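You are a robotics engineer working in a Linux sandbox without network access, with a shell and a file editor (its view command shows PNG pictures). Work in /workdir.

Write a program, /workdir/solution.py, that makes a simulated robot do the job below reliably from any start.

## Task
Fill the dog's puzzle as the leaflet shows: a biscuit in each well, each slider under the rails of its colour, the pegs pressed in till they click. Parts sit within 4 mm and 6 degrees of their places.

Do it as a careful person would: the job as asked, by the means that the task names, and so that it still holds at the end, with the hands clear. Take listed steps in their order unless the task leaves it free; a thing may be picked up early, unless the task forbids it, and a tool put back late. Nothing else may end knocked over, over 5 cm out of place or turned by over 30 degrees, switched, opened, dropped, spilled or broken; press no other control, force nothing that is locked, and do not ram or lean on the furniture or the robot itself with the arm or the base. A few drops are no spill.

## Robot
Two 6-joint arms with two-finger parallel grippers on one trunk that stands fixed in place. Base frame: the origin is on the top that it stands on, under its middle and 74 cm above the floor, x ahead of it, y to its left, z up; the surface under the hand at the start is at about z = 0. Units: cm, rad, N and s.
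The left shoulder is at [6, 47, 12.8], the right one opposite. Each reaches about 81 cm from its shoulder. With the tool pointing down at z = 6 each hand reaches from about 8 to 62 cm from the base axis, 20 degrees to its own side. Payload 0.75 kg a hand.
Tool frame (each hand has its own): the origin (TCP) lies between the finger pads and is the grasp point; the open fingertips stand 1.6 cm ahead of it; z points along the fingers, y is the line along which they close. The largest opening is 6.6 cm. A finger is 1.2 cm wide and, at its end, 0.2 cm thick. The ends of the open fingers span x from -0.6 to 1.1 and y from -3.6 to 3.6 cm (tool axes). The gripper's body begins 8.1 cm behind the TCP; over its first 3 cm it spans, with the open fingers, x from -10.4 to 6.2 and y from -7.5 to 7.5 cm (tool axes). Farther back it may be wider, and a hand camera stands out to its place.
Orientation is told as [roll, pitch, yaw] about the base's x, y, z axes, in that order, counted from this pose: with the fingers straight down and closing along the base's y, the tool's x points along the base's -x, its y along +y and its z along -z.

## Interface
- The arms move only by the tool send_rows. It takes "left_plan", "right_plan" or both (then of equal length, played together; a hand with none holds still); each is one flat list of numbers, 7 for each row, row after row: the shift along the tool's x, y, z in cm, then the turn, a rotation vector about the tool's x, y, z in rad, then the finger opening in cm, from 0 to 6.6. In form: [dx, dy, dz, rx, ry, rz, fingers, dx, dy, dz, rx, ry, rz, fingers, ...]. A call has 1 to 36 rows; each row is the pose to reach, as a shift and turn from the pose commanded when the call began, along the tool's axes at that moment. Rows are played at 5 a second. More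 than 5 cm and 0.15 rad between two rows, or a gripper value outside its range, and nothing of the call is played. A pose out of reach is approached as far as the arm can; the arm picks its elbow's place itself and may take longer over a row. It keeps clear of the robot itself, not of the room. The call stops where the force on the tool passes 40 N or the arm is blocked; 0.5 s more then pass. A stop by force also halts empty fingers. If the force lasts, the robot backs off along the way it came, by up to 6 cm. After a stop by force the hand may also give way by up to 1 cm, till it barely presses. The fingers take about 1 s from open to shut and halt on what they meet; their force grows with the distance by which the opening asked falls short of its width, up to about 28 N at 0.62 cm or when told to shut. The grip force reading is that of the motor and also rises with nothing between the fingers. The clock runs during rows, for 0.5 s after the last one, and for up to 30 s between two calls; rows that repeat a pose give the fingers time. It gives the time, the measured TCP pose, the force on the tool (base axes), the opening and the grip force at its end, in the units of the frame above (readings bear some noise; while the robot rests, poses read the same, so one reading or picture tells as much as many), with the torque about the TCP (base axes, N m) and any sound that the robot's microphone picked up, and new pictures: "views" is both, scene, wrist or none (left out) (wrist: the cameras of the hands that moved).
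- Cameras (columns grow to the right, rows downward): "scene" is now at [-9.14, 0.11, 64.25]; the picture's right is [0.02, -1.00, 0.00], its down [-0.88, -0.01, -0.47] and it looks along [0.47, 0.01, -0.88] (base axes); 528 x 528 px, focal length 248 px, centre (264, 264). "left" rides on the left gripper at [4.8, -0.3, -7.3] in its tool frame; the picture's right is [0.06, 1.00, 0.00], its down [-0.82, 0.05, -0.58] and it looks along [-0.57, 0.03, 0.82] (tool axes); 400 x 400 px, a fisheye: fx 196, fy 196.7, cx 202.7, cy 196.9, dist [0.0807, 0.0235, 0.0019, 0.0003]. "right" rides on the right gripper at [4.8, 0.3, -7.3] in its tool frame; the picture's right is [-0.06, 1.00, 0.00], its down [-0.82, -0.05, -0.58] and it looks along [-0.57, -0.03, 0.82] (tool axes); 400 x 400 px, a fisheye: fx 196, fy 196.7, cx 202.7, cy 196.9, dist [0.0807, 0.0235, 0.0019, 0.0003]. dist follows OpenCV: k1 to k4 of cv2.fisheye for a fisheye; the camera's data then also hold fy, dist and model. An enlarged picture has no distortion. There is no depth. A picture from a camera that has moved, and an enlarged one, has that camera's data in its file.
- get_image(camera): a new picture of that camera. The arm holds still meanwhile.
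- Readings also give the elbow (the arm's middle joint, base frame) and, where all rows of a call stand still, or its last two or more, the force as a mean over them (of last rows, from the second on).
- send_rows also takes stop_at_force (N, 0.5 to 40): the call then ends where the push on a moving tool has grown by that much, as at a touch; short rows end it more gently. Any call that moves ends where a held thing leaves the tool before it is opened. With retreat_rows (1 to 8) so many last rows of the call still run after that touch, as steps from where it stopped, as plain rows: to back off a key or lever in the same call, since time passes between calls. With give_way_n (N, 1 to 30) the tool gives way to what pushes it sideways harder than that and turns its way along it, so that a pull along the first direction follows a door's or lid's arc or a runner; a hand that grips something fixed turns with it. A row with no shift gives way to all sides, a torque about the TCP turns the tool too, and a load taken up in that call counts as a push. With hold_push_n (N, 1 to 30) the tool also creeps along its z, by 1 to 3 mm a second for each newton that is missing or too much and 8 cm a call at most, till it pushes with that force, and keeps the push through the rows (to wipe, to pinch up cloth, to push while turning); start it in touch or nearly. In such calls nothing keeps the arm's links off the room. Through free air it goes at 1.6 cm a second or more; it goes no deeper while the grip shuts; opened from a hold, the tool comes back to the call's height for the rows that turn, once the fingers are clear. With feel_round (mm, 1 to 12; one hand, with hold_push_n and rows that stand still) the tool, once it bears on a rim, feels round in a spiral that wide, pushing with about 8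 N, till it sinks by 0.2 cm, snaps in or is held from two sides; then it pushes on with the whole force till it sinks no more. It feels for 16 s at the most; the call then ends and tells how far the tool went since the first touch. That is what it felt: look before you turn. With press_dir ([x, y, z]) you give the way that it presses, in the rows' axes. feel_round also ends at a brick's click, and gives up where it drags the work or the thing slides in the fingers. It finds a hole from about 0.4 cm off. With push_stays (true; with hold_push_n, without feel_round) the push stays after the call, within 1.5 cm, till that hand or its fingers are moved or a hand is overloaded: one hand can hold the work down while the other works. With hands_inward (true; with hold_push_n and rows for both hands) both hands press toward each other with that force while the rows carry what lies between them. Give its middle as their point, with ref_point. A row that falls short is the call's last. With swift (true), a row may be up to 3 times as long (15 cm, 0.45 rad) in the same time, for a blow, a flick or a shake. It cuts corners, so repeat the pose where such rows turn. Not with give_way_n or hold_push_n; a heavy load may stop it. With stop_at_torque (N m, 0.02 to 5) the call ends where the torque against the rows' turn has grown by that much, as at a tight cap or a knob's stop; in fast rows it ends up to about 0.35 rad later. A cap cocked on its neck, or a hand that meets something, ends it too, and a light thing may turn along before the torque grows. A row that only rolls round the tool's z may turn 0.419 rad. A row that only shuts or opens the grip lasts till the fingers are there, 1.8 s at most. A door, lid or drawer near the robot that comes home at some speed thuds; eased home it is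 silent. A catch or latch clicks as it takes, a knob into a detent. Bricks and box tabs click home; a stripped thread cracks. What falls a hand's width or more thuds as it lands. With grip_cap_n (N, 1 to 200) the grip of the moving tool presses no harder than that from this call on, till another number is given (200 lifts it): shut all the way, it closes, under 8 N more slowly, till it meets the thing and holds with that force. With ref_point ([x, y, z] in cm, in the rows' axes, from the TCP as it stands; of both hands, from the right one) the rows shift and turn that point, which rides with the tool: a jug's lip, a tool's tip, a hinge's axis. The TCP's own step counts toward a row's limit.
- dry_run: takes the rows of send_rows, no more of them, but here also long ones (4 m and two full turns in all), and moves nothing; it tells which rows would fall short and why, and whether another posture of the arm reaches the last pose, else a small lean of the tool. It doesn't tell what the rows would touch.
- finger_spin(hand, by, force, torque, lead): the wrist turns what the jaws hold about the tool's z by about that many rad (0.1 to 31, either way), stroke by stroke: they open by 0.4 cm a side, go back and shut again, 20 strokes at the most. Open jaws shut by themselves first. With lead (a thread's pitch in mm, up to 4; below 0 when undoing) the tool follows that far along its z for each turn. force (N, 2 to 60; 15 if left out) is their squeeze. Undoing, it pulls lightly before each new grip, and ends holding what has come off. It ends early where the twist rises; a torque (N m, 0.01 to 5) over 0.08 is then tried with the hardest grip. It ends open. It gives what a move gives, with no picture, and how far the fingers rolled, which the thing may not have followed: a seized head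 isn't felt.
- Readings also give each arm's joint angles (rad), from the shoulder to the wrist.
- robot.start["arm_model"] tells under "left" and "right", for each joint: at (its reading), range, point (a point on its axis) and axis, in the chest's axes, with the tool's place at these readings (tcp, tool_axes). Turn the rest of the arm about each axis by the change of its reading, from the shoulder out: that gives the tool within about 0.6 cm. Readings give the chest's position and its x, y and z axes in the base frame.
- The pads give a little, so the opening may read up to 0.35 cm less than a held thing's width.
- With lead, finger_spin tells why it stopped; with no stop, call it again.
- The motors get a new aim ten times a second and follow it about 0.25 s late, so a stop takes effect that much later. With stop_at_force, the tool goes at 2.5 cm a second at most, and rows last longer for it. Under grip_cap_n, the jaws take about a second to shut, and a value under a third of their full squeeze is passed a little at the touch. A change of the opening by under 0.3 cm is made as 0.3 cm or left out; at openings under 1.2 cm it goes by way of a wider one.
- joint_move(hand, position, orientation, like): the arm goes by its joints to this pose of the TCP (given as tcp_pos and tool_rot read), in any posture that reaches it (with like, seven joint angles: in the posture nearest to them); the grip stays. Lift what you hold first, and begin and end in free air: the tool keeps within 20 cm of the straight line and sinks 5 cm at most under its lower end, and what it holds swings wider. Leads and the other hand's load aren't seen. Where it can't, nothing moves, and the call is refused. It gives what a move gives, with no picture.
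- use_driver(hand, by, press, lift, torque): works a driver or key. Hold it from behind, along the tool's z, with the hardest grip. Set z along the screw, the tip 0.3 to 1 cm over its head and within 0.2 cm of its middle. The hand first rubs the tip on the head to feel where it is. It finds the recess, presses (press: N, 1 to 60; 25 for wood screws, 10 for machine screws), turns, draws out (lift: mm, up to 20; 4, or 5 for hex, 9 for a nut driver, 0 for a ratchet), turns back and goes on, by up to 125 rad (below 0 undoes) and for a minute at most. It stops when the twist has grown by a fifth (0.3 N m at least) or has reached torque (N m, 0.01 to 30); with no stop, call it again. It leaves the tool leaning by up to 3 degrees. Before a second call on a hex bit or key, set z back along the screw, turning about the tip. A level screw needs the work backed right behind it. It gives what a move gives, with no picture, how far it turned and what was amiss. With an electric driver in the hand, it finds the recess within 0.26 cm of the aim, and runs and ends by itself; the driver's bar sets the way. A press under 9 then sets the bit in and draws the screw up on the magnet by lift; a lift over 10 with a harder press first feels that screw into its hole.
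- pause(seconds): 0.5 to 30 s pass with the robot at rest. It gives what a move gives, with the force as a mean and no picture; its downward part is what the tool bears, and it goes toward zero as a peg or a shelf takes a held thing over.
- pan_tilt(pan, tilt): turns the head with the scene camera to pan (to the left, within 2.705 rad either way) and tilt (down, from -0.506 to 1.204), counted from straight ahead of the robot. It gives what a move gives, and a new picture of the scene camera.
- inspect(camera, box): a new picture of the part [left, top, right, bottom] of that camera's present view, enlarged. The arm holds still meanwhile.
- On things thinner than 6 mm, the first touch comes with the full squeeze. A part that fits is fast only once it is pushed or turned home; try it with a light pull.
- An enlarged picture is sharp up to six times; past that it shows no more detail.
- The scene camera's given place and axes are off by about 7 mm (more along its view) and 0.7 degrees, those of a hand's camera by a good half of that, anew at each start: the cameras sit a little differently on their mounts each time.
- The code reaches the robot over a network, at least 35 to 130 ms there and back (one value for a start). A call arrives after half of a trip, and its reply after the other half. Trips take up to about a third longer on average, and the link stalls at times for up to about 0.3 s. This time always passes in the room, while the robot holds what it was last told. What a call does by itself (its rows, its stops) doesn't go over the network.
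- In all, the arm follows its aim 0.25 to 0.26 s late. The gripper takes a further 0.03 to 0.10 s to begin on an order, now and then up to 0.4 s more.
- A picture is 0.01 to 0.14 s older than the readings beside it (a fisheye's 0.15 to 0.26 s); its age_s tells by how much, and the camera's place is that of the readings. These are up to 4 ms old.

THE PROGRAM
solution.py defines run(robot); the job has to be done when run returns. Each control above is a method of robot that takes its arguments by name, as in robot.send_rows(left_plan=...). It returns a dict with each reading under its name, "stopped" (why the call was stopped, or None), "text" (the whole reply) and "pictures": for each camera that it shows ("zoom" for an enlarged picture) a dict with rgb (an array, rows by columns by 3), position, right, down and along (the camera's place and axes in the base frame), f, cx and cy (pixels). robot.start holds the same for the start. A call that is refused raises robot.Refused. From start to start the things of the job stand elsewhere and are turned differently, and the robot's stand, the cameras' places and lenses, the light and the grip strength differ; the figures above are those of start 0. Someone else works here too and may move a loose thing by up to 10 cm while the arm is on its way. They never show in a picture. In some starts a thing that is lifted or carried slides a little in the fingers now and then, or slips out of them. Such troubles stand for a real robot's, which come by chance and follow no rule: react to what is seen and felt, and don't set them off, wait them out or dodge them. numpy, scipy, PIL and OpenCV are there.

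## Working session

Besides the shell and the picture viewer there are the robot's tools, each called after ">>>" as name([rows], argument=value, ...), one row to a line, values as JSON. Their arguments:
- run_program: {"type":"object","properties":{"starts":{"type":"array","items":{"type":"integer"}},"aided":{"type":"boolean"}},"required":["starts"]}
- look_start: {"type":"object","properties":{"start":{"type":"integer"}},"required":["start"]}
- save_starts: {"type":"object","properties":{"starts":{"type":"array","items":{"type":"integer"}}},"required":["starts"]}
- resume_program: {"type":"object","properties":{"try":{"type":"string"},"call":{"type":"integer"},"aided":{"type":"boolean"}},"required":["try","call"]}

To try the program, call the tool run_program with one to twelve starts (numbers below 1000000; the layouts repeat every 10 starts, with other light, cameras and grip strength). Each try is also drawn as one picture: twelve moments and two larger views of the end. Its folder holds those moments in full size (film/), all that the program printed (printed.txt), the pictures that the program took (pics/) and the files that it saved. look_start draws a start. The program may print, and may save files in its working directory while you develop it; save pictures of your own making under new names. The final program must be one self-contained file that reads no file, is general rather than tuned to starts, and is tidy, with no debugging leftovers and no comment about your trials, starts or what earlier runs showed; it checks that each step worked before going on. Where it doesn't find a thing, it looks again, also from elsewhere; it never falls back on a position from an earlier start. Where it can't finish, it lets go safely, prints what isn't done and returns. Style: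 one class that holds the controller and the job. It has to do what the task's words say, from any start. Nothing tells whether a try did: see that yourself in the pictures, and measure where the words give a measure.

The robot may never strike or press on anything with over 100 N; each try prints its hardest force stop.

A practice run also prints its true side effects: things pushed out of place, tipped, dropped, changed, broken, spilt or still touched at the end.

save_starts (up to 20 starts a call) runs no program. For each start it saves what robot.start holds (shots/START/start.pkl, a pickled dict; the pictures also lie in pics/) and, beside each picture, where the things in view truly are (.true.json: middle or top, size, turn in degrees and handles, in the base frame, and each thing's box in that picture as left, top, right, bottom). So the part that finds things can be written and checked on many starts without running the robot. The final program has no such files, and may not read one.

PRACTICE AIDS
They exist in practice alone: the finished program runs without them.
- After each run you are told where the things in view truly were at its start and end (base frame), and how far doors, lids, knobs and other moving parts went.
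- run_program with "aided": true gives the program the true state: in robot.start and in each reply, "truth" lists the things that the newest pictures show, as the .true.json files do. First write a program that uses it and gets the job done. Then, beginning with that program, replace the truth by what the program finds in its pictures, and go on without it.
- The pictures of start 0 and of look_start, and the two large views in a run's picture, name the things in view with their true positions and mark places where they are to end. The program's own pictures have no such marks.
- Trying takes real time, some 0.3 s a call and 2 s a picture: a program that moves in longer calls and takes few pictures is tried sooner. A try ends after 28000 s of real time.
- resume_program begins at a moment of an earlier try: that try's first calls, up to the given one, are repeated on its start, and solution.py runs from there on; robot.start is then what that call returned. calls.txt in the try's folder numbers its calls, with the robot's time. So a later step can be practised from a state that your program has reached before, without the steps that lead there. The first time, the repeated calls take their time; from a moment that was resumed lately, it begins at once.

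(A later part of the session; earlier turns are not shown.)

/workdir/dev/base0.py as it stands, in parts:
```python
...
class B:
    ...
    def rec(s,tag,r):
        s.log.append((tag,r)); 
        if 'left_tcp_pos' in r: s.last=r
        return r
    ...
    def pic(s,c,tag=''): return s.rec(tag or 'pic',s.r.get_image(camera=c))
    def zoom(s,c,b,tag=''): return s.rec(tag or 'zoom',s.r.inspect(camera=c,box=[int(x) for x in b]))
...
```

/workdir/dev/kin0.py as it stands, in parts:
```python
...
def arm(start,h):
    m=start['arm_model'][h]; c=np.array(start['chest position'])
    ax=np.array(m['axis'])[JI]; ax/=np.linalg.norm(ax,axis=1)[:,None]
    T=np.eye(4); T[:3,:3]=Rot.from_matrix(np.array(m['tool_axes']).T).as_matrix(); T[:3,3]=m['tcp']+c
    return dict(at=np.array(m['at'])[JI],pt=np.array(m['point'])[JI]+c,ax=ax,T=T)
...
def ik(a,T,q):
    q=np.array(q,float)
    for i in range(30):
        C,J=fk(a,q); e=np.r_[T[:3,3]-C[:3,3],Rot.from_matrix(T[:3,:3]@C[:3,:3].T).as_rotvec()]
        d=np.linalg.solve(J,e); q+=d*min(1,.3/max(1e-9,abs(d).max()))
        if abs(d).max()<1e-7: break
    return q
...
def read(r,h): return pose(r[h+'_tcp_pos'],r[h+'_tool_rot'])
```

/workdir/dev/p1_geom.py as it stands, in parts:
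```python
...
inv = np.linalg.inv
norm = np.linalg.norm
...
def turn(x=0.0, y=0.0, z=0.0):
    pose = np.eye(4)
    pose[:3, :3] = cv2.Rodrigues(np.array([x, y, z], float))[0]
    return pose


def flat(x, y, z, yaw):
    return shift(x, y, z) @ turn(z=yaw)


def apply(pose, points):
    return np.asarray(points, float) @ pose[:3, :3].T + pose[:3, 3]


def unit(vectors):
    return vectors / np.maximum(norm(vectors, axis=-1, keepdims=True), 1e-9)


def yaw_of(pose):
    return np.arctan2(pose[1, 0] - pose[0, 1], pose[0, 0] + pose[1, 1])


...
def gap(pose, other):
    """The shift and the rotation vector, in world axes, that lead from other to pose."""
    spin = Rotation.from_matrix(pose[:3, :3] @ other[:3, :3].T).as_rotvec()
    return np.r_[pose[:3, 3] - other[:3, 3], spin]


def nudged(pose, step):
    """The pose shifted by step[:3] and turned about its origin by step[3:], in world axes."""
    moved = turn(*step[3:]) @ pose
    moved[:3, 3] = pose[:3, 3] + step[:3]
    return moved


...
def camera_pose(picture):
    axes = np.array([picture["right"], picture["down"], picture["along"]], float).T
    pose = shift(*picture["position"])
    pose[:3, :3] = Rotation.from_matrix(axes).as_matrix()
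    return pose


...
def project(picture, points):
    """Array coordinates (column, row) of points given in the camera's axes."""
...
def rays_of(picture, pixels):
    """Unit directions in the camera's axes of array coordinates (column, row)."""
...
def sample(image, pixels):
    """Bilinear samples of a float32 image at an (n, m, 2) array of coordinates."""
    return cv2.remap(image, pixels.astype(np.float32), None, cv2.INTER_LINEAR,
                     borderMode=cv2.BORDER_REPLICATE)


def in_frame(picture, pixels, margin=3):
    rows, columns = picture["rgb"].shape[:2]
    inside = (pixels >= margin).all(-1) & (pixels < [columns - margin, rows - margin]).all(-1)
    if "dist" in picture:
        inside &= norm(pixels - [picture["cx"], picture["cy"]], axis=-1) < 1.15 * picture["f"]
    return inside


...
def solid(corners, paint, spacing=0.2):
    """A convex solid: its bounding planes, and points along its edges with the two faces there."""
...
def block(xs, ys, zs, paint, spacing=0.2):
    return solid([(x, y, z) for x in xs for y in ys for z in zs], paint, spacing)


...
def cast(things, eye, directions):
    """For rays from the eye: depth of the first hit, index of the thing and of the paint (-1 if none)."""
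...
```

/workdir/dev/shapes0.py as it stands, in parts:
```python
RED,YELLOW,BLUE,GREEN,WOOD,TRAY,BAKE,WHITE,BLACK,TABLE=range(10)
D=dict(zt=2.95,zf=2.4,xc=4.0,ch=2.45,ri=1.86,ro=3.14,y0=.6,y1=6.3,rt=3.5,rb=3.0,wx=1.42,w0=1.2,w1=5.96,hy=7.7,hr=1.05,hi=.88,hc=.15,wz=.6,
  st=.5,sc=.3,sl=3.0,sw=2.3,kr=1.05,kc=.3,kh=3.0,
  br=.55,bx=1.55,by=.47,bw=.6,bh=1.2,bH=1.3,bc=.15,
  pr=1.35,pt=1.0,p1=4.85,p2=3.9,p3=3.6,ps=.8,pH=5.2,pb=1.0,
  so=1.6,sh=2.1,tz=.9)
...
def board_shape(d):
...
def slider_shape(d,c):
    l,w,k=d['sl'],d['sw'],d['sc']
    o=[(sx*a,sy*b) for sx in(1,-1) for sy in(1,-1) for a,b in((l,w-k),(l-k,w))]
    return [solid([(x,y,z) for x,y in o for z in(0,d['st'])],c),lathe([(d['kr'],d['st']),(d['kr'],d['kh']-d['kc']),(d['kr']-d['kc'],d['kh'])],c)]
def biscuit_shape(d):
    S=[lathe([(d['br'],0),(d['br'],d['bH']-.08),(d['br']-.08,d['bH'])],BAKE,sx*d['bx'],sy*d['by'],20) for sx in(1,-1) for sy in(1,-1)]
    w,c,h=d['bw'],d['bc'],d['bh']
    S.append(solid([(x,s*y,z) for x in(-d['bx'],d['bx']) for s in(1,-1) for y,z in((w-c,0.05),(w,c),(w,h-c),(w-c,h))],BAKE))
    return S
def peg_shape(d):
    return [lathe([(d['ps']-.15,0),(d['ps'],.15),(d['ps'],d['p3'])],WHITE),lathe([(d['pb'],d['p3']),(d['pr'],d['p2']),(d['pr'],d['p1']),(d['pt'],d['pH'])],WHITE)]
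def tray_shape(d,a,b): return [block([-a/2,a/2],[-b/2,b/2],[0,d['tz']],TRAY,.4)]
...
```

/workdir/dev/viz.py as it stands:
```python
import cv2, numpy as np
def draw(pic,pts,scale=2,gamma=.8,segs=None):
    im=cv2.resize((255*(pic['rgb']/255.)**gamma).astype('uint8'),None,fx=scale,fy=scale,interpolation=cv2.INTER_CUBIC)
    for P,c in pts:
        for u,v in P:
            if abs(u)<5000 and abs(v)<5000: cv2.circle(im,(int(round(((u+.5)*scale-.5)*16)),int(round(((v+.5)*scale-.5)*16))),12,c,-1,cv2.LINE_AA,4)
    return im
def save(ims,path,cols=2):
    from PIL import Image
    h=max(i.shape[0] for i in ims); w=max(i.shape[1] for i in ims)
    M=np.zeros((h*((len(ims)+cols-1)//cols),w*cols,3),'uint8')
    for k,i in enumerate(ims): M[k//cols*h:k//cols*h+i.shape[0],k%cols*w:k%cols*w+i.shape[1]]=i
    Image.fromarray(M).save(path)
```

View /workdir/pics/a.png

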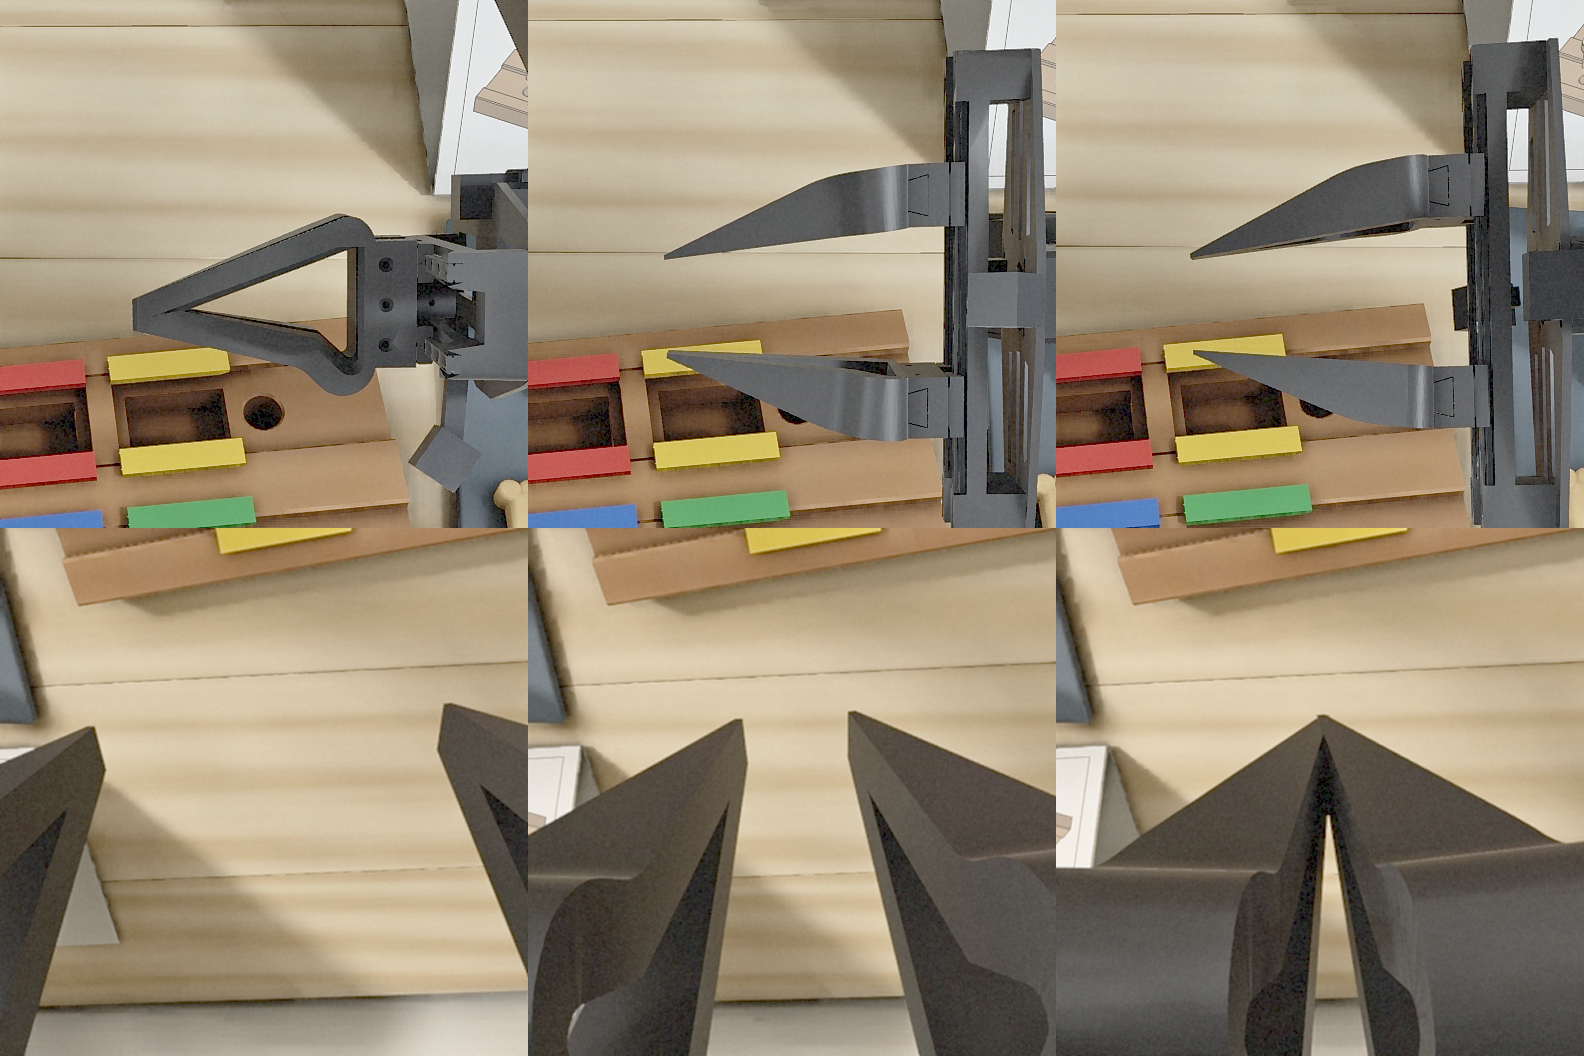

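```bash
cd /workdir; cat > dev/p3_vision.py <<'EOF'


# ---------------------------------------------------------------- colours

def paint_table():
    """For each of 64^3 colours, how likely it is to show each paint in some light or shade."""
    levels = np.arange(64, dtype=np.float32) * 4 + 2
    logs = np.log(np.stack(np.meshgrid(levels, levels, levels, indexing="ij"), -1) + 10)
    tint = logs - logs.mean(-1, keepdims=True)
    light = logs.mean(-1)
    table = np.zeros((64, 64, 64, len(PAINTS)), np.float32)
    for paint, (colour, spread, dimmest, brightest) in PAINTS.items():
        for shade in np.geomspace(dimmest, brightest, 12):
            seen = np.log(np.minimum(shade * np.array(colour), 255) + 10).astype(np.float32)
            distance = ((tint - seen + seen.mean()) ** 2).sum(-1) / spread ** 2 + (light - seen.mean()) ** 2 / 0.04
            table[..., paint] = np.maximum(table[..., paint], 1 / (1 + distance / 4) ** 3)
    return table / (table.sum(-1, keepdims=True) + 0.02)


PAINT_TABLE = paint_table()


def develop(picture, gains):
    """Adds to a picture its balanced colours and, for each paint, a map of its likelihood."""
    colours = cv2.GaussianBlur(picture["rgb"].astype(np.float32), (0, 0), 0.6) * np.float32(gains)
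    index = np.minimum(colours / 4, 63).astype(int)
    maps = np.ascontiguousarray(PAINT_TABLE[index[..., 0], index[..., 1], index[..., 2]].transpose(2, 0, 1))
    return dict(picture, colours=colours, maps=maps)


def table_gains(picture):
    """Colour gains that give the table, the commonest warm surface in view, its usual colour."""
    pixels = picture["rgb"][::3, ::3].reshape(-1, 3).astype(float) + 4
    red, blue = np.log(pixels[:, 0] / pixels[:, 1]), np.log(pixels[:, 2] / pixels[:, 1])
    warm = (np.abs(red - 0.24) < 0.18) & (np.abs(blue + 0.48) < 0.22) & (pixels[:, 1] > 50)
    if warm.sum() < 200:
        return np.ones(3)
    return np.array(PAINTS[TABLE][0]) / (np.median(pixels[warm], axis=0) - 4)


def pixel_grid(picture, stride):
    rows, columns = picture["rgb"].shape[:2]
    pixels = np.stack(np.meshgrid(np.arange(0, columns, stride), np.arange(0, rows, stride)), -1).reshape(-1, 2)
    return pixels[in_frame(picture, pixels)]


def render(picture, camera, things, stride):
    """A grid of pixels with their rays (world axes) and the depth, thing and paint that each should show."""
    pixels = pixel_grid(picture, stride)
    rays = rays_of(picture, pixels) @ camera[:3, :3].T
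    return (pixels, rays, *cast(things, camera[:3, 3], rays))


# ---------------------------------------------------------------- fitting shapes to pictures

def outline(picture, camera, movers, others):
    """The visible points on the silhouettes of the movers, with what the fit needs to know of each."""
    eye = camera[:3, 3]
    found = []
    for index, thing in enumerate(movers):
        local_eye = apply(inv(thing.pose), eye)
        for body in thing.shape:
            if body.paint == TABLE:
                continue
            point, step, first, second = np.split(body.marks, 4, axis=1)
            view = local_eye - point
            rim = (view * first).sum(1) * (view * second).sum(1) < 0
            outward = unit(np.cross(step, view))
            outward *= np.sign((outward * (first + second)).sum(1, keepdims=True))
            labels = np.tile([index, body.paint], (len(point), 1))
            found.append(np.c_[labels, point, apply(thing.pose, point), step @ thing.pose[:3, :3].T,
                               outward @ thing.pose[:3, :3].T][rim])
    found = np.concatenate(found)
    to_camera = inv(camera)
    found = found[in_frame(picture, project(picture, apply(to_camera, found[:, 5:8])), 5)]
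    owner, paint = found[:, 0].astype(int), found[:, 1].astype(int)
    local, world, step, outward = np.split(found[:, 2:], 4, axis=1)
    distance = norm(world - eye, axis=1)
    margin = (2.0 * distance / picture["f"])[:, None] * outward
    depth, _, behind = cast(movers + others, eye, unit(np.r_[world + margin, world - margin] - eye))
    count = len(world)
    clear = (depth[:count] > distance - 0.1) & (behind[:count] != paint) & (behind[count:] == paint)
    pixel = project(picture, apply(to_camera, world))
    along = project(picture, apply(to_camera, world + step)) - pixel
    normal = unit(along[:, ::-1] * [1, -1])
    normal *= np.sign((normal * (project(picture, apply(to_camera, world + margin)) - pixel)).sum(1, keepdims=True))
    weight = np.sqrt(np.clip(norm(along, axis=1) / 5, 0.05, 1.0))
    return SimpleNamespace(owner=owner[clear], paint=paint[clear], local=local[clear], pixel=pixel[clear],
                           normal=normal[clear], weight=weight[clear])


def find_edges(picture, rim, reach):
    """Along each outline point's normal: where its paint ends, and how plain that edge is (0 to 1)."""
    offsets = np.arange(-reach - 3, reach + 3.1, 0.5)
    spots = rim.pixel[:, None] + offsets[:, None] * rim.normal[:, None]
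    colours = sample(picture["colours"], spots)
    like = np.zeros(spots.shape[:2], np.float32)
    for paint in np.unique(rim.paint):
        like[rim.paint == paint] = sample(picture["maps"][paint], spots[rim.paint == paint])
    count = len(offsets) - 12
    inside = sum(like[:, k:k + count] for k in (0, 1, 2, 3)) / 4
    outside = sum(like[:, k:k + count] for k in (9, 10, 11, 12)) / 4
    slope = norm(colours[:, 7:7 + count] - colours[:, 5:5 + count], axis=2)
    plain = np.clip(inside - outside, 0, 1) * np.minimum(slope / 8, 1)
    middle = offsets[6:6 + count]
    peak = np.zeros_like(slope, bool)
    peak[:, 1:-1] = (slope[:, 1:-1] >= slope[:, :-2]) & (slope[:, 1:-1] > slope[:, 2:])
    score = peak * plain * np.sqrt(slope) / (1 + (middle / reach) ** 2)
    best = np.clip(score.argmax(1), 1, count - 2)
    row = np.arange(len(best))
    before, top, after = (slope[row, best + k] for k in (-1, 0, 1))
    fine = np.clip(0.25 * (after - before) / np.maximum(2 * top - before - after, 1e-3), -0.5, 0.5)
    return rim.pixel + (middle[best] + fine)[:, None] * rim.normal, (plain * peak)[row, best]


def fit(pictures, camera, camera_slack, things, slacks, others=(), reaches=(8, 4, 2.5)):
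    """Moves the camera and the things till their outlines lie on the edges in the pictures.

    A slack gives, as a spread for each of three shifts and three turns in world axes, how far a pose may be
    from its first guess. Returns the poses, the spread that is left, and how much of each outline was found.
    """
    movers = [SimpleNamespace(shape=thing.shape, pose=thing.pose) for thing in things]
    guesses = [camera] + [thing.pose for thing in things]
    slack = np.concatenate([camera_slack, *slacks]).astype(float)
    free = slack > 0
    steps = np.zeros((len(guesses), 6))
    poses = list(guesses)
    for reach in reaches:
        views = []
        for picture in pictures:
            rim = outline(picture, poses[0], movers, list(others))
            if len(rim.pixel):
                views.append((picture, rim, *find_edges(picture, rim, reach)))
        expected, matched = np.zeros(len(things)), np.zeros(len(things))
        for tolerance in np.geomspace(reach, max(0.6, reach / 5), 4):
            matrix = np.diag(1 / slack[free] ** 2)
            pull = -steps.ravel()[free] / slack[free] ** 2
            expected[:], matched[:] = 0, 0
            for picture, rim, edges, plain in views:
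                own = np.array(poses[1:])[rim.owner]
                world = np.einsum("nij,nj->ni", own[:, :3, :3], rim.local) + own[:, :3, 3]
                probes = world[:, None] + np.r_[np.zeros((1, 3)), 0.01 * np.eye(3)]
                across = ((project(picture, apply(inv(poses[0]), probes)) - edges[:, None]) * rim.normal[:, None]).sum(2)
                miss, slope = across[:, 0], (across[:, 1:] - across[:, :1]) / 0.01
                rows = np.zeros((len(world), len(poses), 6))
                rows[:, 0] = -np.c_[slope, np.cross(world - poses[0][:3, 3], slope)]
                rows[np.arange(len(world)), rim.owner + 1] = np.c_[slope, np.cross(world - own[:, :3, 3], slope)]
                rows = rows.reshape(len(world), -1)[:, free]
                trust = np.clip((plain - 0.1) / 0.3, 0, 1) * rim.weight ** 2
                weights = trust / (1 + (miss / tolerance) ** 2) ** 2 / EDGE_NOISE ** 2
                matrix += rows.T @ (rows * weights[:, None])
                pull -= rows.T @ (weights * miss)
                np.add.at(expected, rim.owner, rim.weight ** 2)
                np.add.at(matched, rim.owner, trust * (np.abs(miss) < 1.5))
            steps.ravel()[free] += np.linalg.solve(matrix, pull)
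            poses = [nudged(guess, step) for guess, step in zip(guesses, steps)]
        for mover, pose in zip(movers, poses[1:]):
            mover.pose = pose
    spread = np.zeros(len(slack))
    spread[free] = np.sqrt(np.diag(inv(matrix)))
    return SimpleNamespace(camera=poses[0], poses=poses[1:], spread=spread.reshape(-1, 6), matched=matched,
                           expected=expected, share=matched / np.maximum(expected, 1e-6))


def aim(picture, camera, things, others, span):
    """Turns the camera, by up to span about each axis, till the things' paints fall on their colours."""
    _, rays, _, owner, paint = render(picture, camera, things + others, 7)
    useful = (owner >= 0) & (owner < len(things))
    rays, paint = rays[useful] @ camera[:3, :3], paint[useful]
    if len(paint) < 20:
        return camera
    weights = 1 / np.sqrt(np.bincount(paint)[paint] + 20.0)
    soft = np.array([cv2.blur(layer, (5, 5)) for layer in picture["maps"]])
    size = np.array(soft.shape[:0:-1]) - 1

    def score(angles):
        column, row = np.clip(project(picture, rays @ turn(*angles)[:3, :3]), 0, size).round().astype(int).T
        return soft[paint, row, column] @ weights

    best = np.zeros(3)
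    for stride, count, rolls in ((0.025, int(span / 0.025), (0,)), (0.012, 1, (-3, -1.5, 0, 1.5, 3)), (0.006, 1, (-2, 0, 2))):
        grid = range(-count, count + 1)
        best = max((best + stride * np.array([a, b, c]) for a in grid for b in grid for c in rolls), key=score)
    return camera @ turn(*best)
EOF
cat >> dev/shapes0.py <<'EOF'
PAINTS={RED:((125,17,12),.30,.25,2.2),YELLOW:((160,118,20),.20,.25,1.8),BLUE:((17,42,105),.25,.3,2.4),GREEN:((27,85,27),.25,.3,2.4),
 WOOD:((105,60,27),.10,.2,2.2),TRAY:((37,42,45),.09,.6,2.2),BAKE:((175,130,66),.08,.35,1.5),WHITE:((195,186,168),.09,.42,1.4),BLACK:((17,15,13),.09,.15,1.7),TABLE:((148,117,75),.08,.35,1.6)}
EDGE_NOISE=1.0
D.update(f0=-.2,f1=.85,ft=.12,fa=-2.45,fb=2.0,fi=.55,fo=2.5)
def finger_shape(d,op):
    S=[]
    for s in(1,-1):
        def ring(xs,ys,z): return [(x,s*(op/2+y),z) for x in xs for y in ys]
        S.append(solid(ring((d['f0'],d['f1']),(0,d['ft']),1.6)+ring((d['fa'],d['fb']),(d['fi'],d['fo']),-3.8),BLACK))
    return S
def hand_rest(op):
    S=[]
    for s in(1,-1):
        def ring(xs,ys,z): return [(x,s*(op/2+y),z) for x in xs for y in ys]
        S.append(solid(ring((-2.5,2.2),(.45,2.6),-3.6)+ring((-3,3.0),(.5,2.9),-4.6)+ring((-3,3.1),(.5,3),-5.8)+ring((-2.2,2.2),(.6,3),-8.1),BLACK,5))
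    S.append(block([-3,2.6],[-7.5,7.5],[-11,-7.7],BLACK,5))
    return S
EOF
cat > dev/env0.py <<'EOF'
import sys,json,pickle,time; sys.path.insert(0,'dev')
exec(open('dev/p1_geom.py').read()); exec(open('dev/shapes0.py').read()); exec(open('dev/p3_vision.py').read())
from viz import *
import kin0
np.set_printoptions(precision=3,suppress=True,linewidth=170)
NS=SimpleNamespace
def world(T,d=D):
    W=[];SB=board_shape(d);SK=biscuit_shape(d);SP=peg_shape(d);SS={n:slider_shape(d,i) for i,n in enumerate('red yellow blue green'.split())}
    for t in T:
        n=t['name']; x,y,_=t['centre']; a=np.radians(t['yaw']); z=t['foot_top_z'][0]
        if n=='dog puzzle board': W.append(NS(shape=SB,pose=flat(x,y,0,a+np.pi/2)))
        elif n=='bone biscuit': W.append(NS(shape=SK,pose=flat(x,y,z,a)))
        elif n=='locking peg': W.append(NS(shape=SP,pose=flat(x,y,z,a)))
        elif n.endswith('slider'): W.append(NS(shape=SS[n.split()[0]],pose=flat(x,y,z,a)))
        elif n.endswith('board'): W.append(NS(shape=tray_shape(d,*t['size'][:2]),pose=flat(x,y,z,a)))
        else: continue
        W[-1].name=n
    return W
def show(pic,cam,things,others=[],scale=2,reach=3):
    rim=outline(pic,cam,things,others); e,pl=find_edges(pic,rim,reach)
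    return draw(pic,[(rim.pixel,(255,0,255)),(e[pl>.25],(0,255,0))],scale)
PAL=np.array([(255,0,0),(255,255,0),(0,0,255),(0,255,0),(140,70,20),(70,90,120),(255,160,200),(255,255,255),(0,0,0),(170,170,120)],float)
def classes(pic): return np.einsum('khw,kc->hwc',pic['maps'],PAL).clip(0,255).astype('uint8')
EOF
cat > /tmp/a.py <<'EOF'
exec(open('dev/env0.py').read())
L=pickle.load(open('runs/003_start0/log.pkl','rb'))
W=world(L[0][1]['truth']); ims=[];G={};cl=[]
for t,r in L:
    if t=='pic':
        (h,p),=r['pictures'].items()
        G.setdefault(h,table_gains(p)); p=develop(p,G[h]); cam=camera_pose(p)
        tool=kin0.read(last,h); op=last[h+'_opening']
        hand=[NS(shape=finger_shape(D,op)+hand_rest(op),pose=tool)]
        t0=time.time(); c=aim(p,cam,W,hand,.13); t1=time.time()
        hand[0].pose=c@inv(cam)@tool
        f=fit([p],c,[1,1,1,.05,.05,.05],W,[[.05,.05,0,0,0,.005]]*len(W),hand,(10,6,4,2.5))
        g=gap(f.camera,cam); g2=gap(f.camera@inv(cam)@tool,tool)
        print(h,tool[:3,3],g[:3],np.degrees(g[3:]),g2[:3],f.matched.sum().round(),f.expected.sum().round(),round(t1-t0,2),round(time.time()-t1,2))
        hand[0].pose=f.camera@inv(cam)@tool
        ims.append(show(p,f.camera,[NS(shape=w.shape,pose=q) for w,q in zip(W,f.poses)]+hand)); cl.append(classes(p))
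    elif 'left_tcp_pos' in r: last=r
print(G)
save([ims[i] for i in(1,3,5,12)],'pics/a.png'); save([cl[i] for i in(1,3,5,12)],'pics/b.png',4)
EOF
python3 /tmp/a.py
```

```text
right [24.09 -1.2  15.88] [-1.16  -0.201  0.071] [-0.091 -2.336  0.454] [-0.861 -0.173  0.273] 415.0 574.0 0.03 0.1
right [23.95 -3.93  7.67] [-1.192 -0.439  0.112] [ 2.348 -2.704  1.165] [-0.841 -0.042  0.326] 275.0 375.0 0.03 0.07
right [21.18 -0.17 13.96] [-0.078 -0.616  0.135] [ 0.496 -2.059  0.178] [ 0.172 -0.551  0.194] 375.0 462.0 0.03 0.09
right [17.18 -3.04  6.71] [-0.056 -0.432  0.377] [ 0.242 -2.145  0.965] [ 0.149 -0.394  0.411] 341.0 425.0 0.03 0.08
right [ 22.07 -24.81  13.69] [-0.991  0.169  0.223] [-0.897 -2.24   1.454] [-0.697  0.18   0.421] 279.0 411.0 0.03 0.08
right [ 19.84 -24.75   7.46] [-0.857 -0.02   0.511] [-0.83  -1.891  1.327] [-0.612 -0.008  0.681] 251.0 365.0 0.03 0.07
right [ 19.76 -24.77   7.21] [-0.948  0.014  0.195] [-1.085 -1.812  1.351] [-0.71  -0.006  0.36 ] 245.0 336.0 0.03 0.07
right [ 19.71 -24.77   7.18] [-0.95  -0.003  0.216] [-0.949 -1.747  1.348] [-0.72  -0.008  0.372] 241.0 334.0 0.03 0.07
right [ 19.75 -24.77   7.14] [-0.951  0.075  0.208] [-1.282 -1.751  1.338] [-0.721  0.029  0.368] 239.0 326.0 0.03 0.07
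right [ 19.73 -24.78   7.13] [-0.958 -0.091  0.255] [-0.561 -1.743  1.308] [-0.728 -0.048  0.41 ] 231.0 311.0 0.03 0.07
right [ 27.05 -23.92  11.13] [-1.094  0.043  0.344] [-1.367 -2.053  0.962] [-0.826 -0.048  0.531] 269.0 377.0 0.03 0.07
left [26.04 26.03 14.36] [-0.271 -0.307  0.182] [ 2.526 -4.192  1.966] [0.223 0.18  0.585] 272.0 313.0 0.03 0.06
left [20.3  21.92  8.31] [-0.102 -0.252  0.278] [ 1.258 -4.461  1.06 ] [ 0.436 -0.001  0.698] 250.0 295.0 0.03 0.06
left [19.95 22.2  12.99] [-0.348 -0.154  0.337] [ 1.044 -5.407  2.803] [0.572 0.022 0.335] 359.0 526.0 0.03 0.12
left [18.13  7.52 11.55] [-0.516  0.109  0.335] [-0.009 -5.482  1.988] [0.342 0.137 0.417] 261.0 484.0 0.03 0.11
{'right': array([0.908, 0.914, 0.904]), 'left': array([1.042, 1.035, 1.027])}
```

View /workdir/pics/a.png

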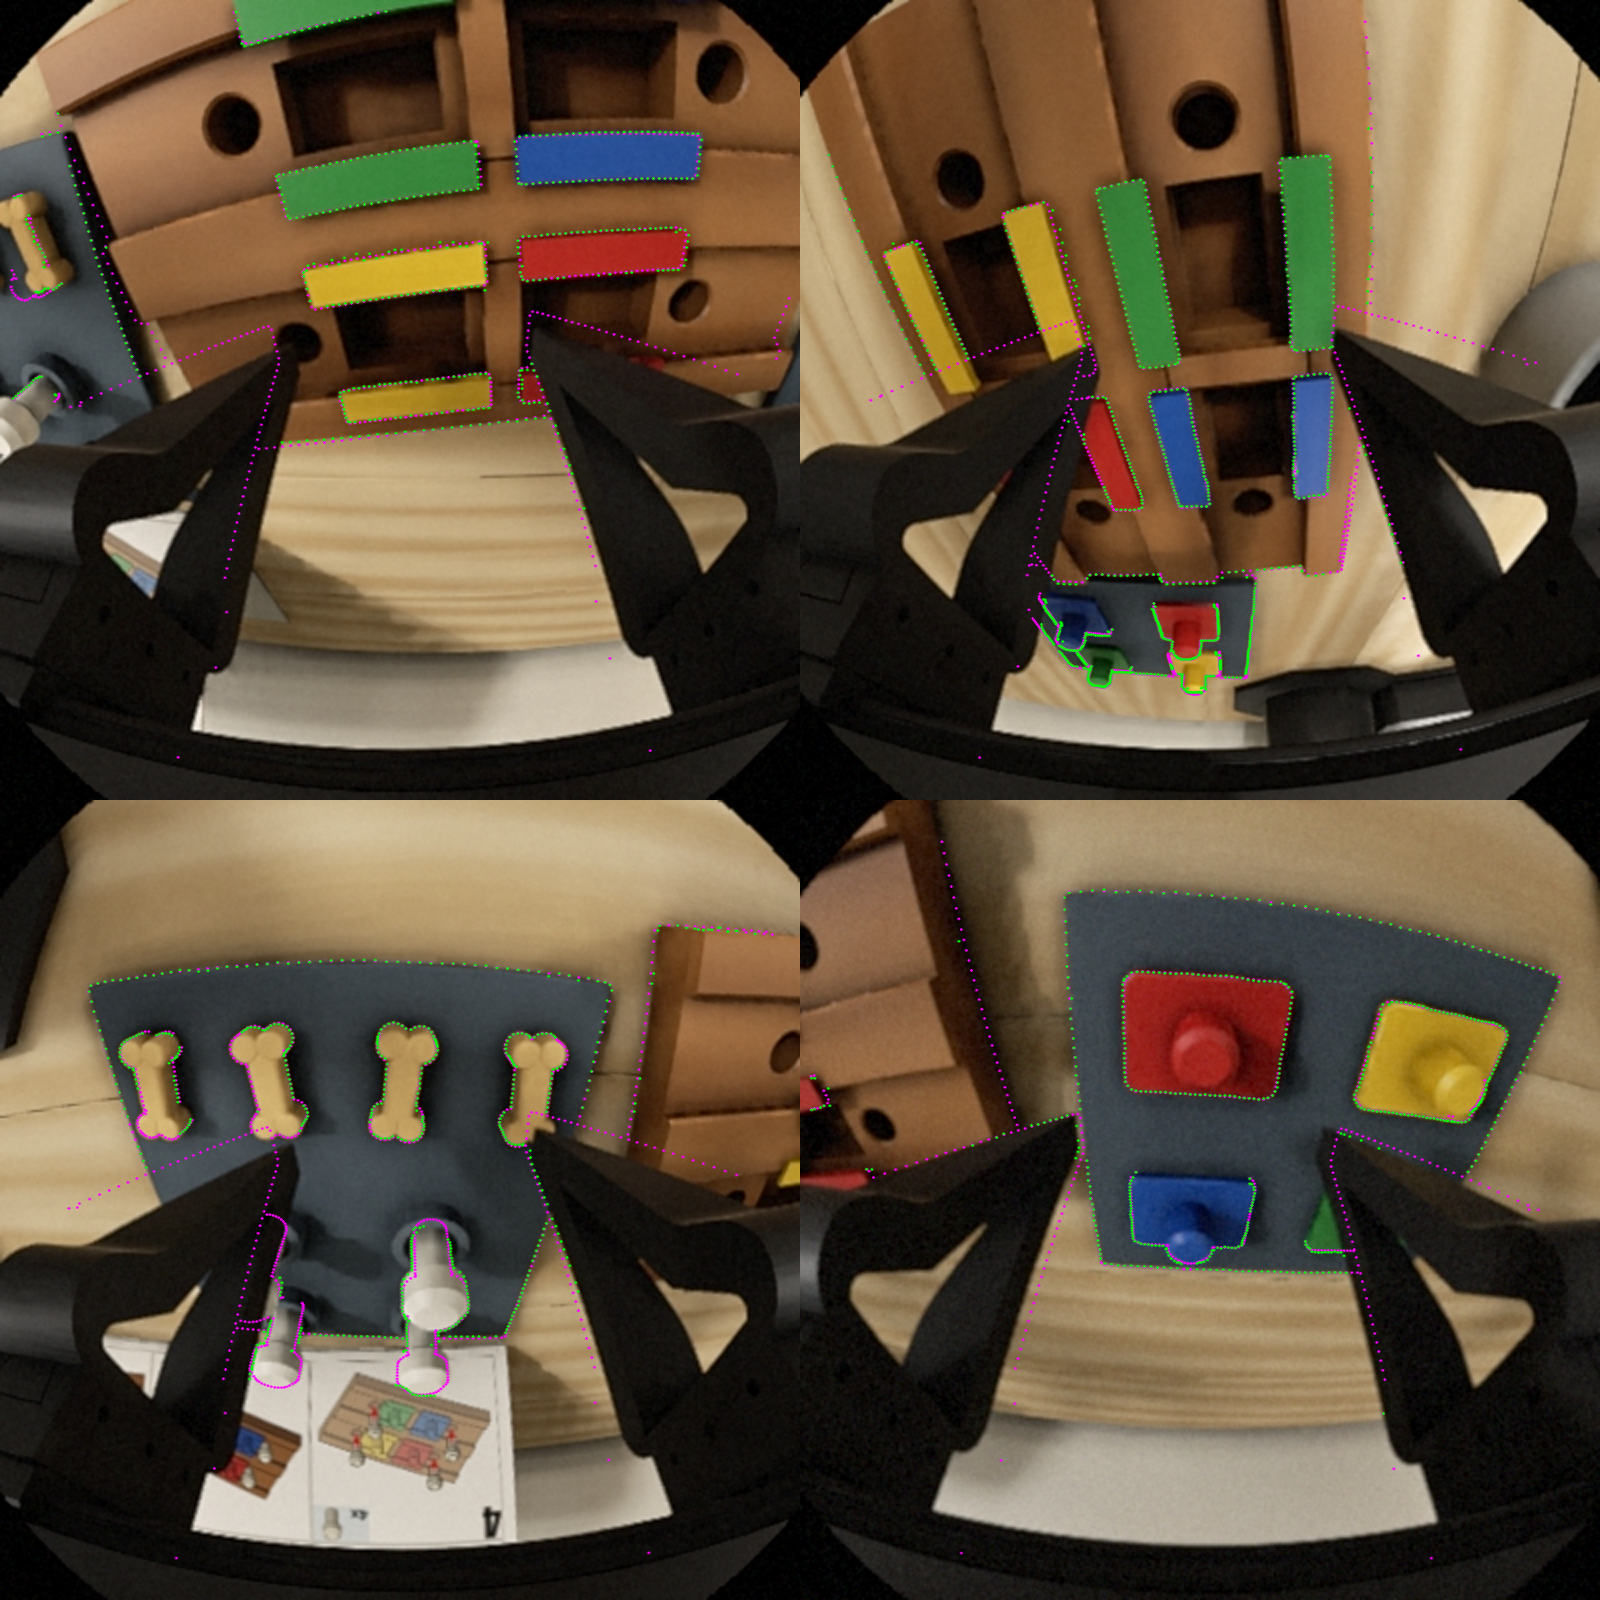

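View /workdir/pics/b.png

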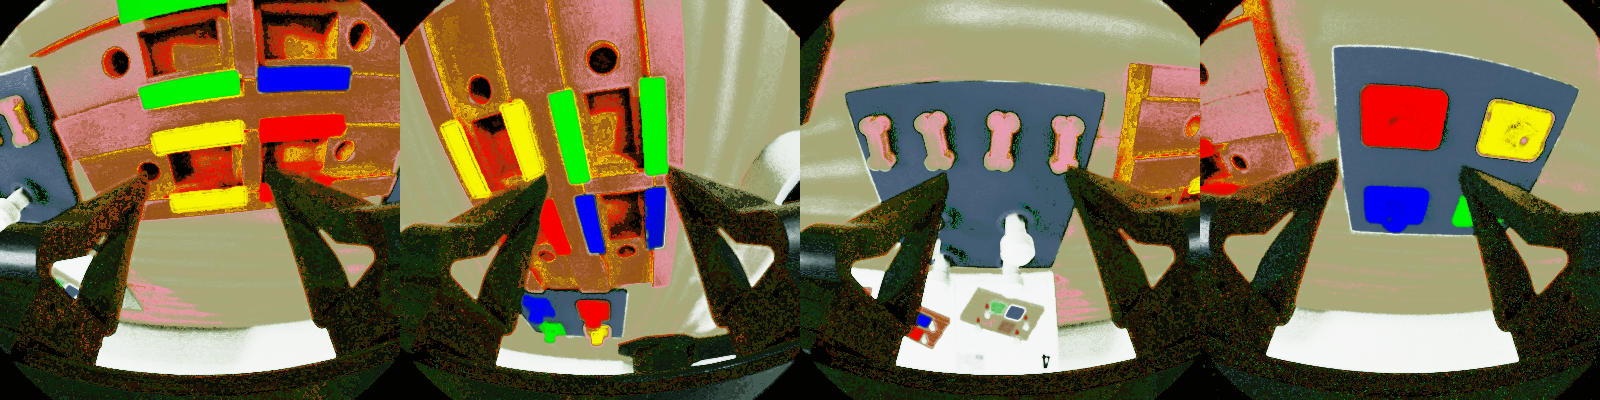

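```bash
cd /workdir; cat > /tmp/a.py <<'EOF'
exec(open('dev/env0.py').read())
from kin0 import *
st,out=pickle.load(open('runs/004_start0/log.pkl','rb'))
W=world(json.load(open('shots/0/pics/000_scene.true.json'))['things']); h='right'; a=arm(st,h)
G=None; prev=None; q0=out[-1][1]; first=None
for j,qc,r in out:
    if not r.get('pictures'): continue
    p=r['pictures'][h]
    if G is None: G=table_gains(p)
    p=develop(p,G); cam=camera_pose(p); tool=read(r,h)
    hand=[NS(shape=finger_shape(D,6.2)+hand_rest(6.2),pose=tool)]
    c=aim(p,cam,W,hand,.13) if prev is None else prev@cam
    hand[0].pose=c@inv(cam)@tool
    f=fit([p],c,[1,1,1,.05,.05,.05],W,[[.0,.0,0,0,0,.0]]*len(W),hand,(6,4,2.5))
    prev=f.camera@inv(cam); true=prev@tool
    qm=ik(a,tool,qc); qt=ik(a,true,qc); g=gap(true,tool)
    if first is None: first=qt-qm; print(first*1000,f.spread[0])
    print(j,'%4.0f'%((qc-q0)[j]*1000),' '.join('%5.2f'%x for x in np.r_[g[:3],np.degrees(g[3:])]),'|',' '.join('%5.0f'%x for x in (qt-qm-first)*1000),f.matched.sum().round())
EOF
python3 /tmp/a.py
```

```text
[  1.439 -27.181  42.281 -28.983 -28.658  -2.2  ] [0.046 0.031 0.021 0.002 0.003 0.001]
0   10  0.22 -0.71  0.02  0.15 -1.84  0.49 |     0     0     0     0     0     0 350.0
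0   20  0.17 -0.71  0.03  0.17 -2.00  0.59 |     2    -1     2    -3    -1     1 351.0
0   30  0.14 -0.68  0.02  0.16 -2.13  0.58 |     4    -1     2    -6    -2     4 345.0
0   40  0.23 -0.72  0.02  0.18 -2.13  0.39 |     3    -1     2    -7    -2     6 337.0
0   30 -0.00 -0.64  0.05  0.19 -2.18  0.70 |     8    -2     2    -8    -2     6 341.0
0   20  0.04 -0.65  0.03  0.16 -1.97  0.74 |     5    -0     0    -3    -0     1 350.0
0   10  0.09 -0.69  0.04  0.17 -1.87  0.69 |     3    -1     1    -0     0    -1 355.0
0    0  0.08 -0.69  0.02  0.16 -1.64  0.74 |     1    -0     0     5     1    -5 350.0
0  -10  0.07 -0.65  0.02  0.12 -1.84  0.72 |     3     0    -1     0     1    -1 363.0
0  -20  0.08 -0.69  0.00  0.16 -1.65  0.71 |     1    -0     1     5     0    -5 357.0
0  -30  0.06 -0.68 -0.02  0.14 -1.63  0.66 |     1     0     1     5    -0    -3 360.0
0  -40  0.10 -0.67  0.00  0.16 -1.60  0.65 |    -0     1    -0     6     0    -5 359.0
0  -30  0.20 -0.74 -0.04  0.16 -1.63  0.46 |    -2    -0     2     5    -2    -3 356.0
0  -20  0.20 -0.72 -0.02  0.18 -1.62  0.51 |    -2     0     1     5    -1    -4 358.0
0  -10  0.19 -0.70  0.02  0.18 -1.71  0.55 |    -1     0     0     4    -0    -3 360.0
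0    0  0.20 -0.70  0.03  0.16 -1.91  0.49 |     1    -1     1    -1    -1     1 356.0
1   12  0.14 -0.68  0.07  0.25 -1.72  0.60 |     0    -1     0     3    -0    -2 356.0
1   24  0.14 -0.70  0.09  0.23 -1.78  0.62 |     1    -2     1     2    -0    -2 362.0
1   36  0.18 -0.60  0.39  0.74 -2.03  0.64 |     1    -7     0     1    -5    -1 365.0
1   48  0.13 -0.71  0.09  0.13 -1.76  0.68 |     1    -1    -0     1     2    -1 372.0
1   60  0.11 -0.72  0.08  0.13 -1.74  0.69 |     1    -1     1     2     1    -1 374.0
1   48  0.11 -0.67  0.05  0.17 -1.93  0.72 |     3    -0     1    -2    -1     1 375.0
1   36  0.13 -0.70  0.05  0.13 -1.83  0.73 |     2    -1     1     0    -0    -1 378.0
1   24  0.13 -0.69  0.04  0.12 -1.79  0.72 |     1     0     0     1     0    -1 374.0
1   12  0.13 -0.65  0.02  0.16 -1.86  0.71 |     2     1    -1    -0    -1    -0 374.0
1    0  0.12 -0.68  0.01  0.08 -1.80  0.67 |     2     1    -0     0     1    -0 365.0
1  -12  0.14 -0.67 -0.03  0.07 -1.78  0.63 |     1     2    -1     1     1    -1 362.0
1  -24  0.16 -0.69 -0.18 -0.05 -1.68  0.61 |     0     4    -0     2     0    -2 360.0
1  -36  0.11 -0.67 -0.05  0.10 -1.73  0.60 |     1     1     0     2    -0    -1 353.0
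1  -48  0.15 -0.68 -0.10  0.07 -1.69  0.60 |     0     2    -0     3     0    -3 349.0
1  -60  0.12 -0.67 -0.08  0.07 -1.63  0.55 |     1     2    -1     4     1    -2 346.0
1  -48  0.13 -0.69 -0.02  0.17 -1.72  0.55 |     1    -0     1     3    -0    -2 342.0
1  -36  0.12 -0.67 -0.01  0.27 -1.78  0.52 |     1    -1     2     3    -3    -1 339.0
1  -24  0.19 -0.62  0.12  0.51 -1.95  0.54 |     1    -2     1     2    -5    -2 340.0
1  -12  0.15 -0.69  0.09  0.25 -1.74  0.60 |    -0    -1    -0     4     1    -4 347.0
1    0  0.13 -0.66  0.09  0.30 -1.67  0.61 |     0    -1    -1     5     0    -4 354.0
2   12  0.11 -0.68  0.04  0.18 -1.90  0.56 |     3    -1     1    -1    -1     2 353.0
2   24  0.17 -0.66  0.08  0.19 -1.88  0.64 |     1    -0    -2    -0     1    -1 358.0
2   36  0.12 -0.68  0.04  0.12 -1.92  0.65 |     3    -0    -1    -2     1     1 365.0
2   48  0.10 -0.61  0.17  0.26 -1.95  0.68 |     3    -1    -4    -2     2     2 368.0
2   36  0.08 -0.69  0.05  0.04 -1.86  0.69 |     3     0    -2    -2     3     2 373.0
2   24  0.11 -0.68  0.04  0.11 -1.90  0.67 |     3    -0    -1    -2     1     1 367.0
2   12  0.12 -0.71 -0.01  0.11 -1.77  0.64 |     1     0     1     1     0    -1 363.0
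2    0  0.14 -0.72 -0.01  0.10 -1.70  0.63 |     0     0     0     3     1    -3 361.0
2  -12  0.11 -0.77 -0.09  0.01 -1.70  0.64 |     1    -0     4     2    -0    -3 358.0
2  -24  0.14 -0.75 -0.02 -0.02 -1.85  0.61 |     1    -0     1    -1     2    -1 343.0
2  -36  0.13 -0.69 -0.01  0.15 -1.61  0.58 |    -0     1     0     5     1    -4 345.0
2  -48  0.13 -0.78 -0.16  0.11 -1.65  0.55 |    -1    -1     8     5    -5    -4 328.0
2  -36  0.10 -0.64 -0.02  0.29 -1.50  0.57 |    -0     1     1     9    -2    -5 326.0
2  -24  0.15 -0.67  0.02  0.19 -1.71  0.57 |     0     0    -0     4    -0    -3 342.0
2  -12  0.17 -0.67  0.06  0.26 -1.82  0.59 |     0    -1     0     2    -1    -3 339.0
2    0  0.15 -0.65  0.09  0.27 -1.79  0.58 |     1    -0    -1     2     0    -1 354.0
3   16  0.17 -0.71  0.01  0.16 -1.89  0.63 |     1    -0     1    -0    -1    -2 360.0
3   32  0.14 -0.70 -0.00  0.13 -1.91  0.57 |     2    -0     1    -1    -1     0 354.0
3   48  0.12 -0.73 -0.02  0.10 -1.97  0.61 |     2    -1     2    -2    -1    -0 350.0
3   64  0.10 -0.71 -0.02  0.10 -2.07  0.54 |     4    -1     2    -4    -2     3 344.0
3   48  0.06 -0.69 -0.01  0.16 -1.82  0.52 |     3    -1     2     1    -1     1 349.0
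3   32  0.10 -0.69  0.02  0.13 -1.94  0.59 |     3    -1     1    -2    -1     1 345.0
3   16  0.11 -0.70  0.02  0.16 -1.85  0.58 |     2    -1     1     0    -1     0 358.0
3   -0  0.12 -0.71  0.02  0.21 -1.57  0.57 |    -0    -0     1     6     1    -3 351.0
3  -16  0.09 -0.65  0.05  0.27 -1.61  0.61 |     1    -0    -0     5    -0    -2 360.0
3  -32  0.13 -0.67  0.06  0.18 -1.68  0.64 |     0     0    -1     3     1    -2 356.0
3  -48  0.12 -0.67  0.05  0.25 -1.52  0.65 |    -1    -0    -0     7     1    -4 357.0
3  -64  0.12 -0.65  0.06  0.27 -1.55  0.68 |    -0     0    -0     6    -0    -4 356.0
3  -48  0.23 -0.72  0.03  0.07 -1.92  0.75 |    -0     0     0    -1     1    -3 366.0
3  -32  0.17 -0.69  0.06  0.16 -1.71  0.73 |    -1     0    -1     3     2    -4 357.0
3  -16  0.23 -0.73  0.04  0.07 -2.06  0.66 |     1    -1     0    -4     0    -0 356.0
3   -0  0.28 -0.74  0.01 -0.01 -2.19  0.74 |     1     0    -0    -6     0    -2 362.0
4   16  0.17 -0.67  0.08  0.18 -2.03  0.67 |     2    -1    -1    -3    -0     0 361.0
4   32  0.15 -0.68  0.04  0.14 -1.78  0.64 |     1     0    -1     1     1    -2 371.0
4   48  0.16 -0.60  0.07  0.26 -1.96  0.60 |     3     1    -3    -2    -1     1 369.0
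4   64  0.14 -0.65  0.06  0.18 -1.86  0.61 |     2     0    -2    -0     1     1 370.0
4   48  0.12 -0.67  0.06  0.12 -1.91  0.61 |     3    -0    -1    -2     1     2 373.0
4   32  0.14 -0.69  0.05  0.06 -1.81  0.64 |     2     0    -2     0     3    -1 368.0
4   16  0.13 -0.71  0.03  0.09 -1.62  0.62 |     0     0    -1     4     3    -3 363.0
4    0  0.12 -0.71  0.03  0.18 -1.78  0.66 |     1    -1     2     2    -1    -2 355.0
4  -16  0.12 -0.75 -0.01 -0.08 -1.77  0.66 |     1     0    -0     0     4    -1 356.0
4  -32  0.14 -0.68 -0.01  0.17 -1.70  0.67 |     0     1     0     4    -0    -4 350.0
4  -48  0.07 -0.85 -0.04 -0.26 -1.51  0.68 |    -0    -0     1     4     8    -4 343.0
4  -64  0.11 -0.74 -0.03  0.08 -1.71  0.65 |     0    -0     2     3    -0    -3 336.0
4  -48  0.16 -0.61  0.01  0.41 -1.84  0.63 |     0     0     1     3    -6    -3 337.0
4  -32  0.14 -0.69 -0.00  0.22 -1.72  0.63 |    -0     0     1     4    -2    -4 338.0
4  -16  0.14 -0.62  0.03  0.39 -1.72  0.63 |     0     0     1     5    -4    -4 344.0
4    0  0.16 -0.65  0.04  0.28 -1.80  0.59 |     1     0    -0     2    -2    -2 362.0
5   20  0.17 -0.67  0.02  0.25 -1.78  0.67 |     0     0    -0     3    -1    -4 356.0
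5   40  0.10 -0.74  0.02  0.02 -1.88  0.72 |     2    -1     1    -1     2    -1 360.0
5   60  0.07 -0.71  0.04  0.14 -1.93  0.78 |     3    -2     2    -1    -1    -2 353.0
5   40  0.03 -0.73  0.03  0.07 -1.63  0.52 |     2    -1     2     3     2     2 362.0
5   20  0.11 -0.68  0.03  0.17 -1.84  0.61 |     2    -1     1     0    -1     0 359.0
5    0  0.10 -0.69  0.02  0.13 -1.85  0.58 |     3    -1     1    -1    -0     1 364.0
5  -20  0.18 -0.70  0.03  0.13 -1.76  0.31 |     1     0    -1     0     1     4 359.0
5  -40  0.16 -0.71  0.03  0.15 -1.70  0.40 |     0    -0     0     2     1     2 354.0
5  -60  0.14 -0.63  0.03  0.32 -1.54  0.53 |    -0     1    -1     7    -1    -3 358.0
5  -40  0.20 -0.70  0.04  0.14 -1.72  0.65 |    -1     1    -2     3     2    -4 351.0
5  -20  0.12 -0.69  0.02  0.16 -1.79  0.83 |     1    -0     0     3     0    -6 355.0
5    0  0.15 -0.70  0.02  0.13 -1.72  0.75 |    -0     0    -1     4     2    -5 361.0
```

```bash
cd /workdir; cat dev/p1_geom.py dev/base0.py > solution.py; cat >> solution.py <<'EOF'
def run(robot):
    b=B(robot); st=robot.start; b.rec('start',st)
    import builtins; pr=builtins.print; builtins.print=lambda *a,**k:None
    sc=st['pictures']['scene']; cam=camera_pose(sc)
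    T=st['truth']; get=lambda n:[t for t in T if t['name']==n]
    bd=get('dog puzzle board')[0]; Bp=flat(*bd['centre'][:2],0,np.radians(bd['yaw']+90)); by=yaw_of(Bp)
    def go(h,p,yaw,tilt,op=None,pic=True,zoom=None):
        R=(turn(z=yaw)@turn(y=-np.radians(tilt)))[:3,:3]
        r=b.go(h,np.array(p,float),Rot.from_matrix(R).as_euler('xyz'),op=op,hold=2)
        b.log[-1]=('go',dict(r,cmd=(h,b.cmd[h])))
        if r['stopped']: pr(r['text'])
        if pic: b.pic(h,'pic')
        if zoom: b.zoom(h,zoom,'zoom')
    go('left',[25,35,22],-.5,0,pic=False); go('right',[22,-42,24],0,10,pic=False)
    b.pic('scene','scene')
    for n in('dog puzzle board','slider board','biscuit board'):
        u,v=project(sc,apply(inv(cam),get(n)[0]['centre'])); w=sc['f']*(.5 if 'dog' in n else .42)
        b.zoom('scene',[u-w/2,v-w/2,u+w/2,v+w/2],'scene')
    Z=[120,110,290,280]
    go('right',[24,-20,24],.5,10,pic=False)
    go('right',[30,-8,18],1.,10,zoom=Z); go('right',[30,-8,18],1.,10,op=2.5,zoom=Z)
    for t in get('bone biscuit')[::2]: go('right',np.add(t['centre'],[0,0,5]),np.radians(t['yaw']),20,zoom=Z)
    go('right',[22,-28,12],0,20,pic=False)
    for t in get('locking peg')[::3]: go('right',np.add(t['centre'],[0,0,7.5]),.3,20,zoom=Z)
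    go('right',[24,-18,14],1,20,pic=False)
    for x,y,z,t in((-4,-7.7,10,0),(4,-3.6,8,20),(4,7.7,10,25),(-4,3.6,8,20)): go('right',apply(Bp,[x,y,z]),by+np.pi/2,t,zoom=Z if t==20 else None)
    go('right',[22,-30,20],0,10,pic=False)
    go('left',[32,30,18],0,0,zoom=Z); go('left',[32,30,18],0,0,op=2.5,zoom=Z)
    for n,t in(('red',0),('green',25)): go('left',np.add(get(n+' slider')[0]['centre'],[0,0,6]),-np.pi/2,t,zoom=Z)
    go('left',[22,16,12],-np.pi/2,10,pic=False)
    for x,y,z,t in((4,10,8.5,0),(-4,10,8.5,20),(-4,-10,9,30),(4,-10,9,30)): go('left',apply(Bp,[x,y,z]),by-np.pi/2,t)
    b.save()
EOF
```

```text
(no output)
```

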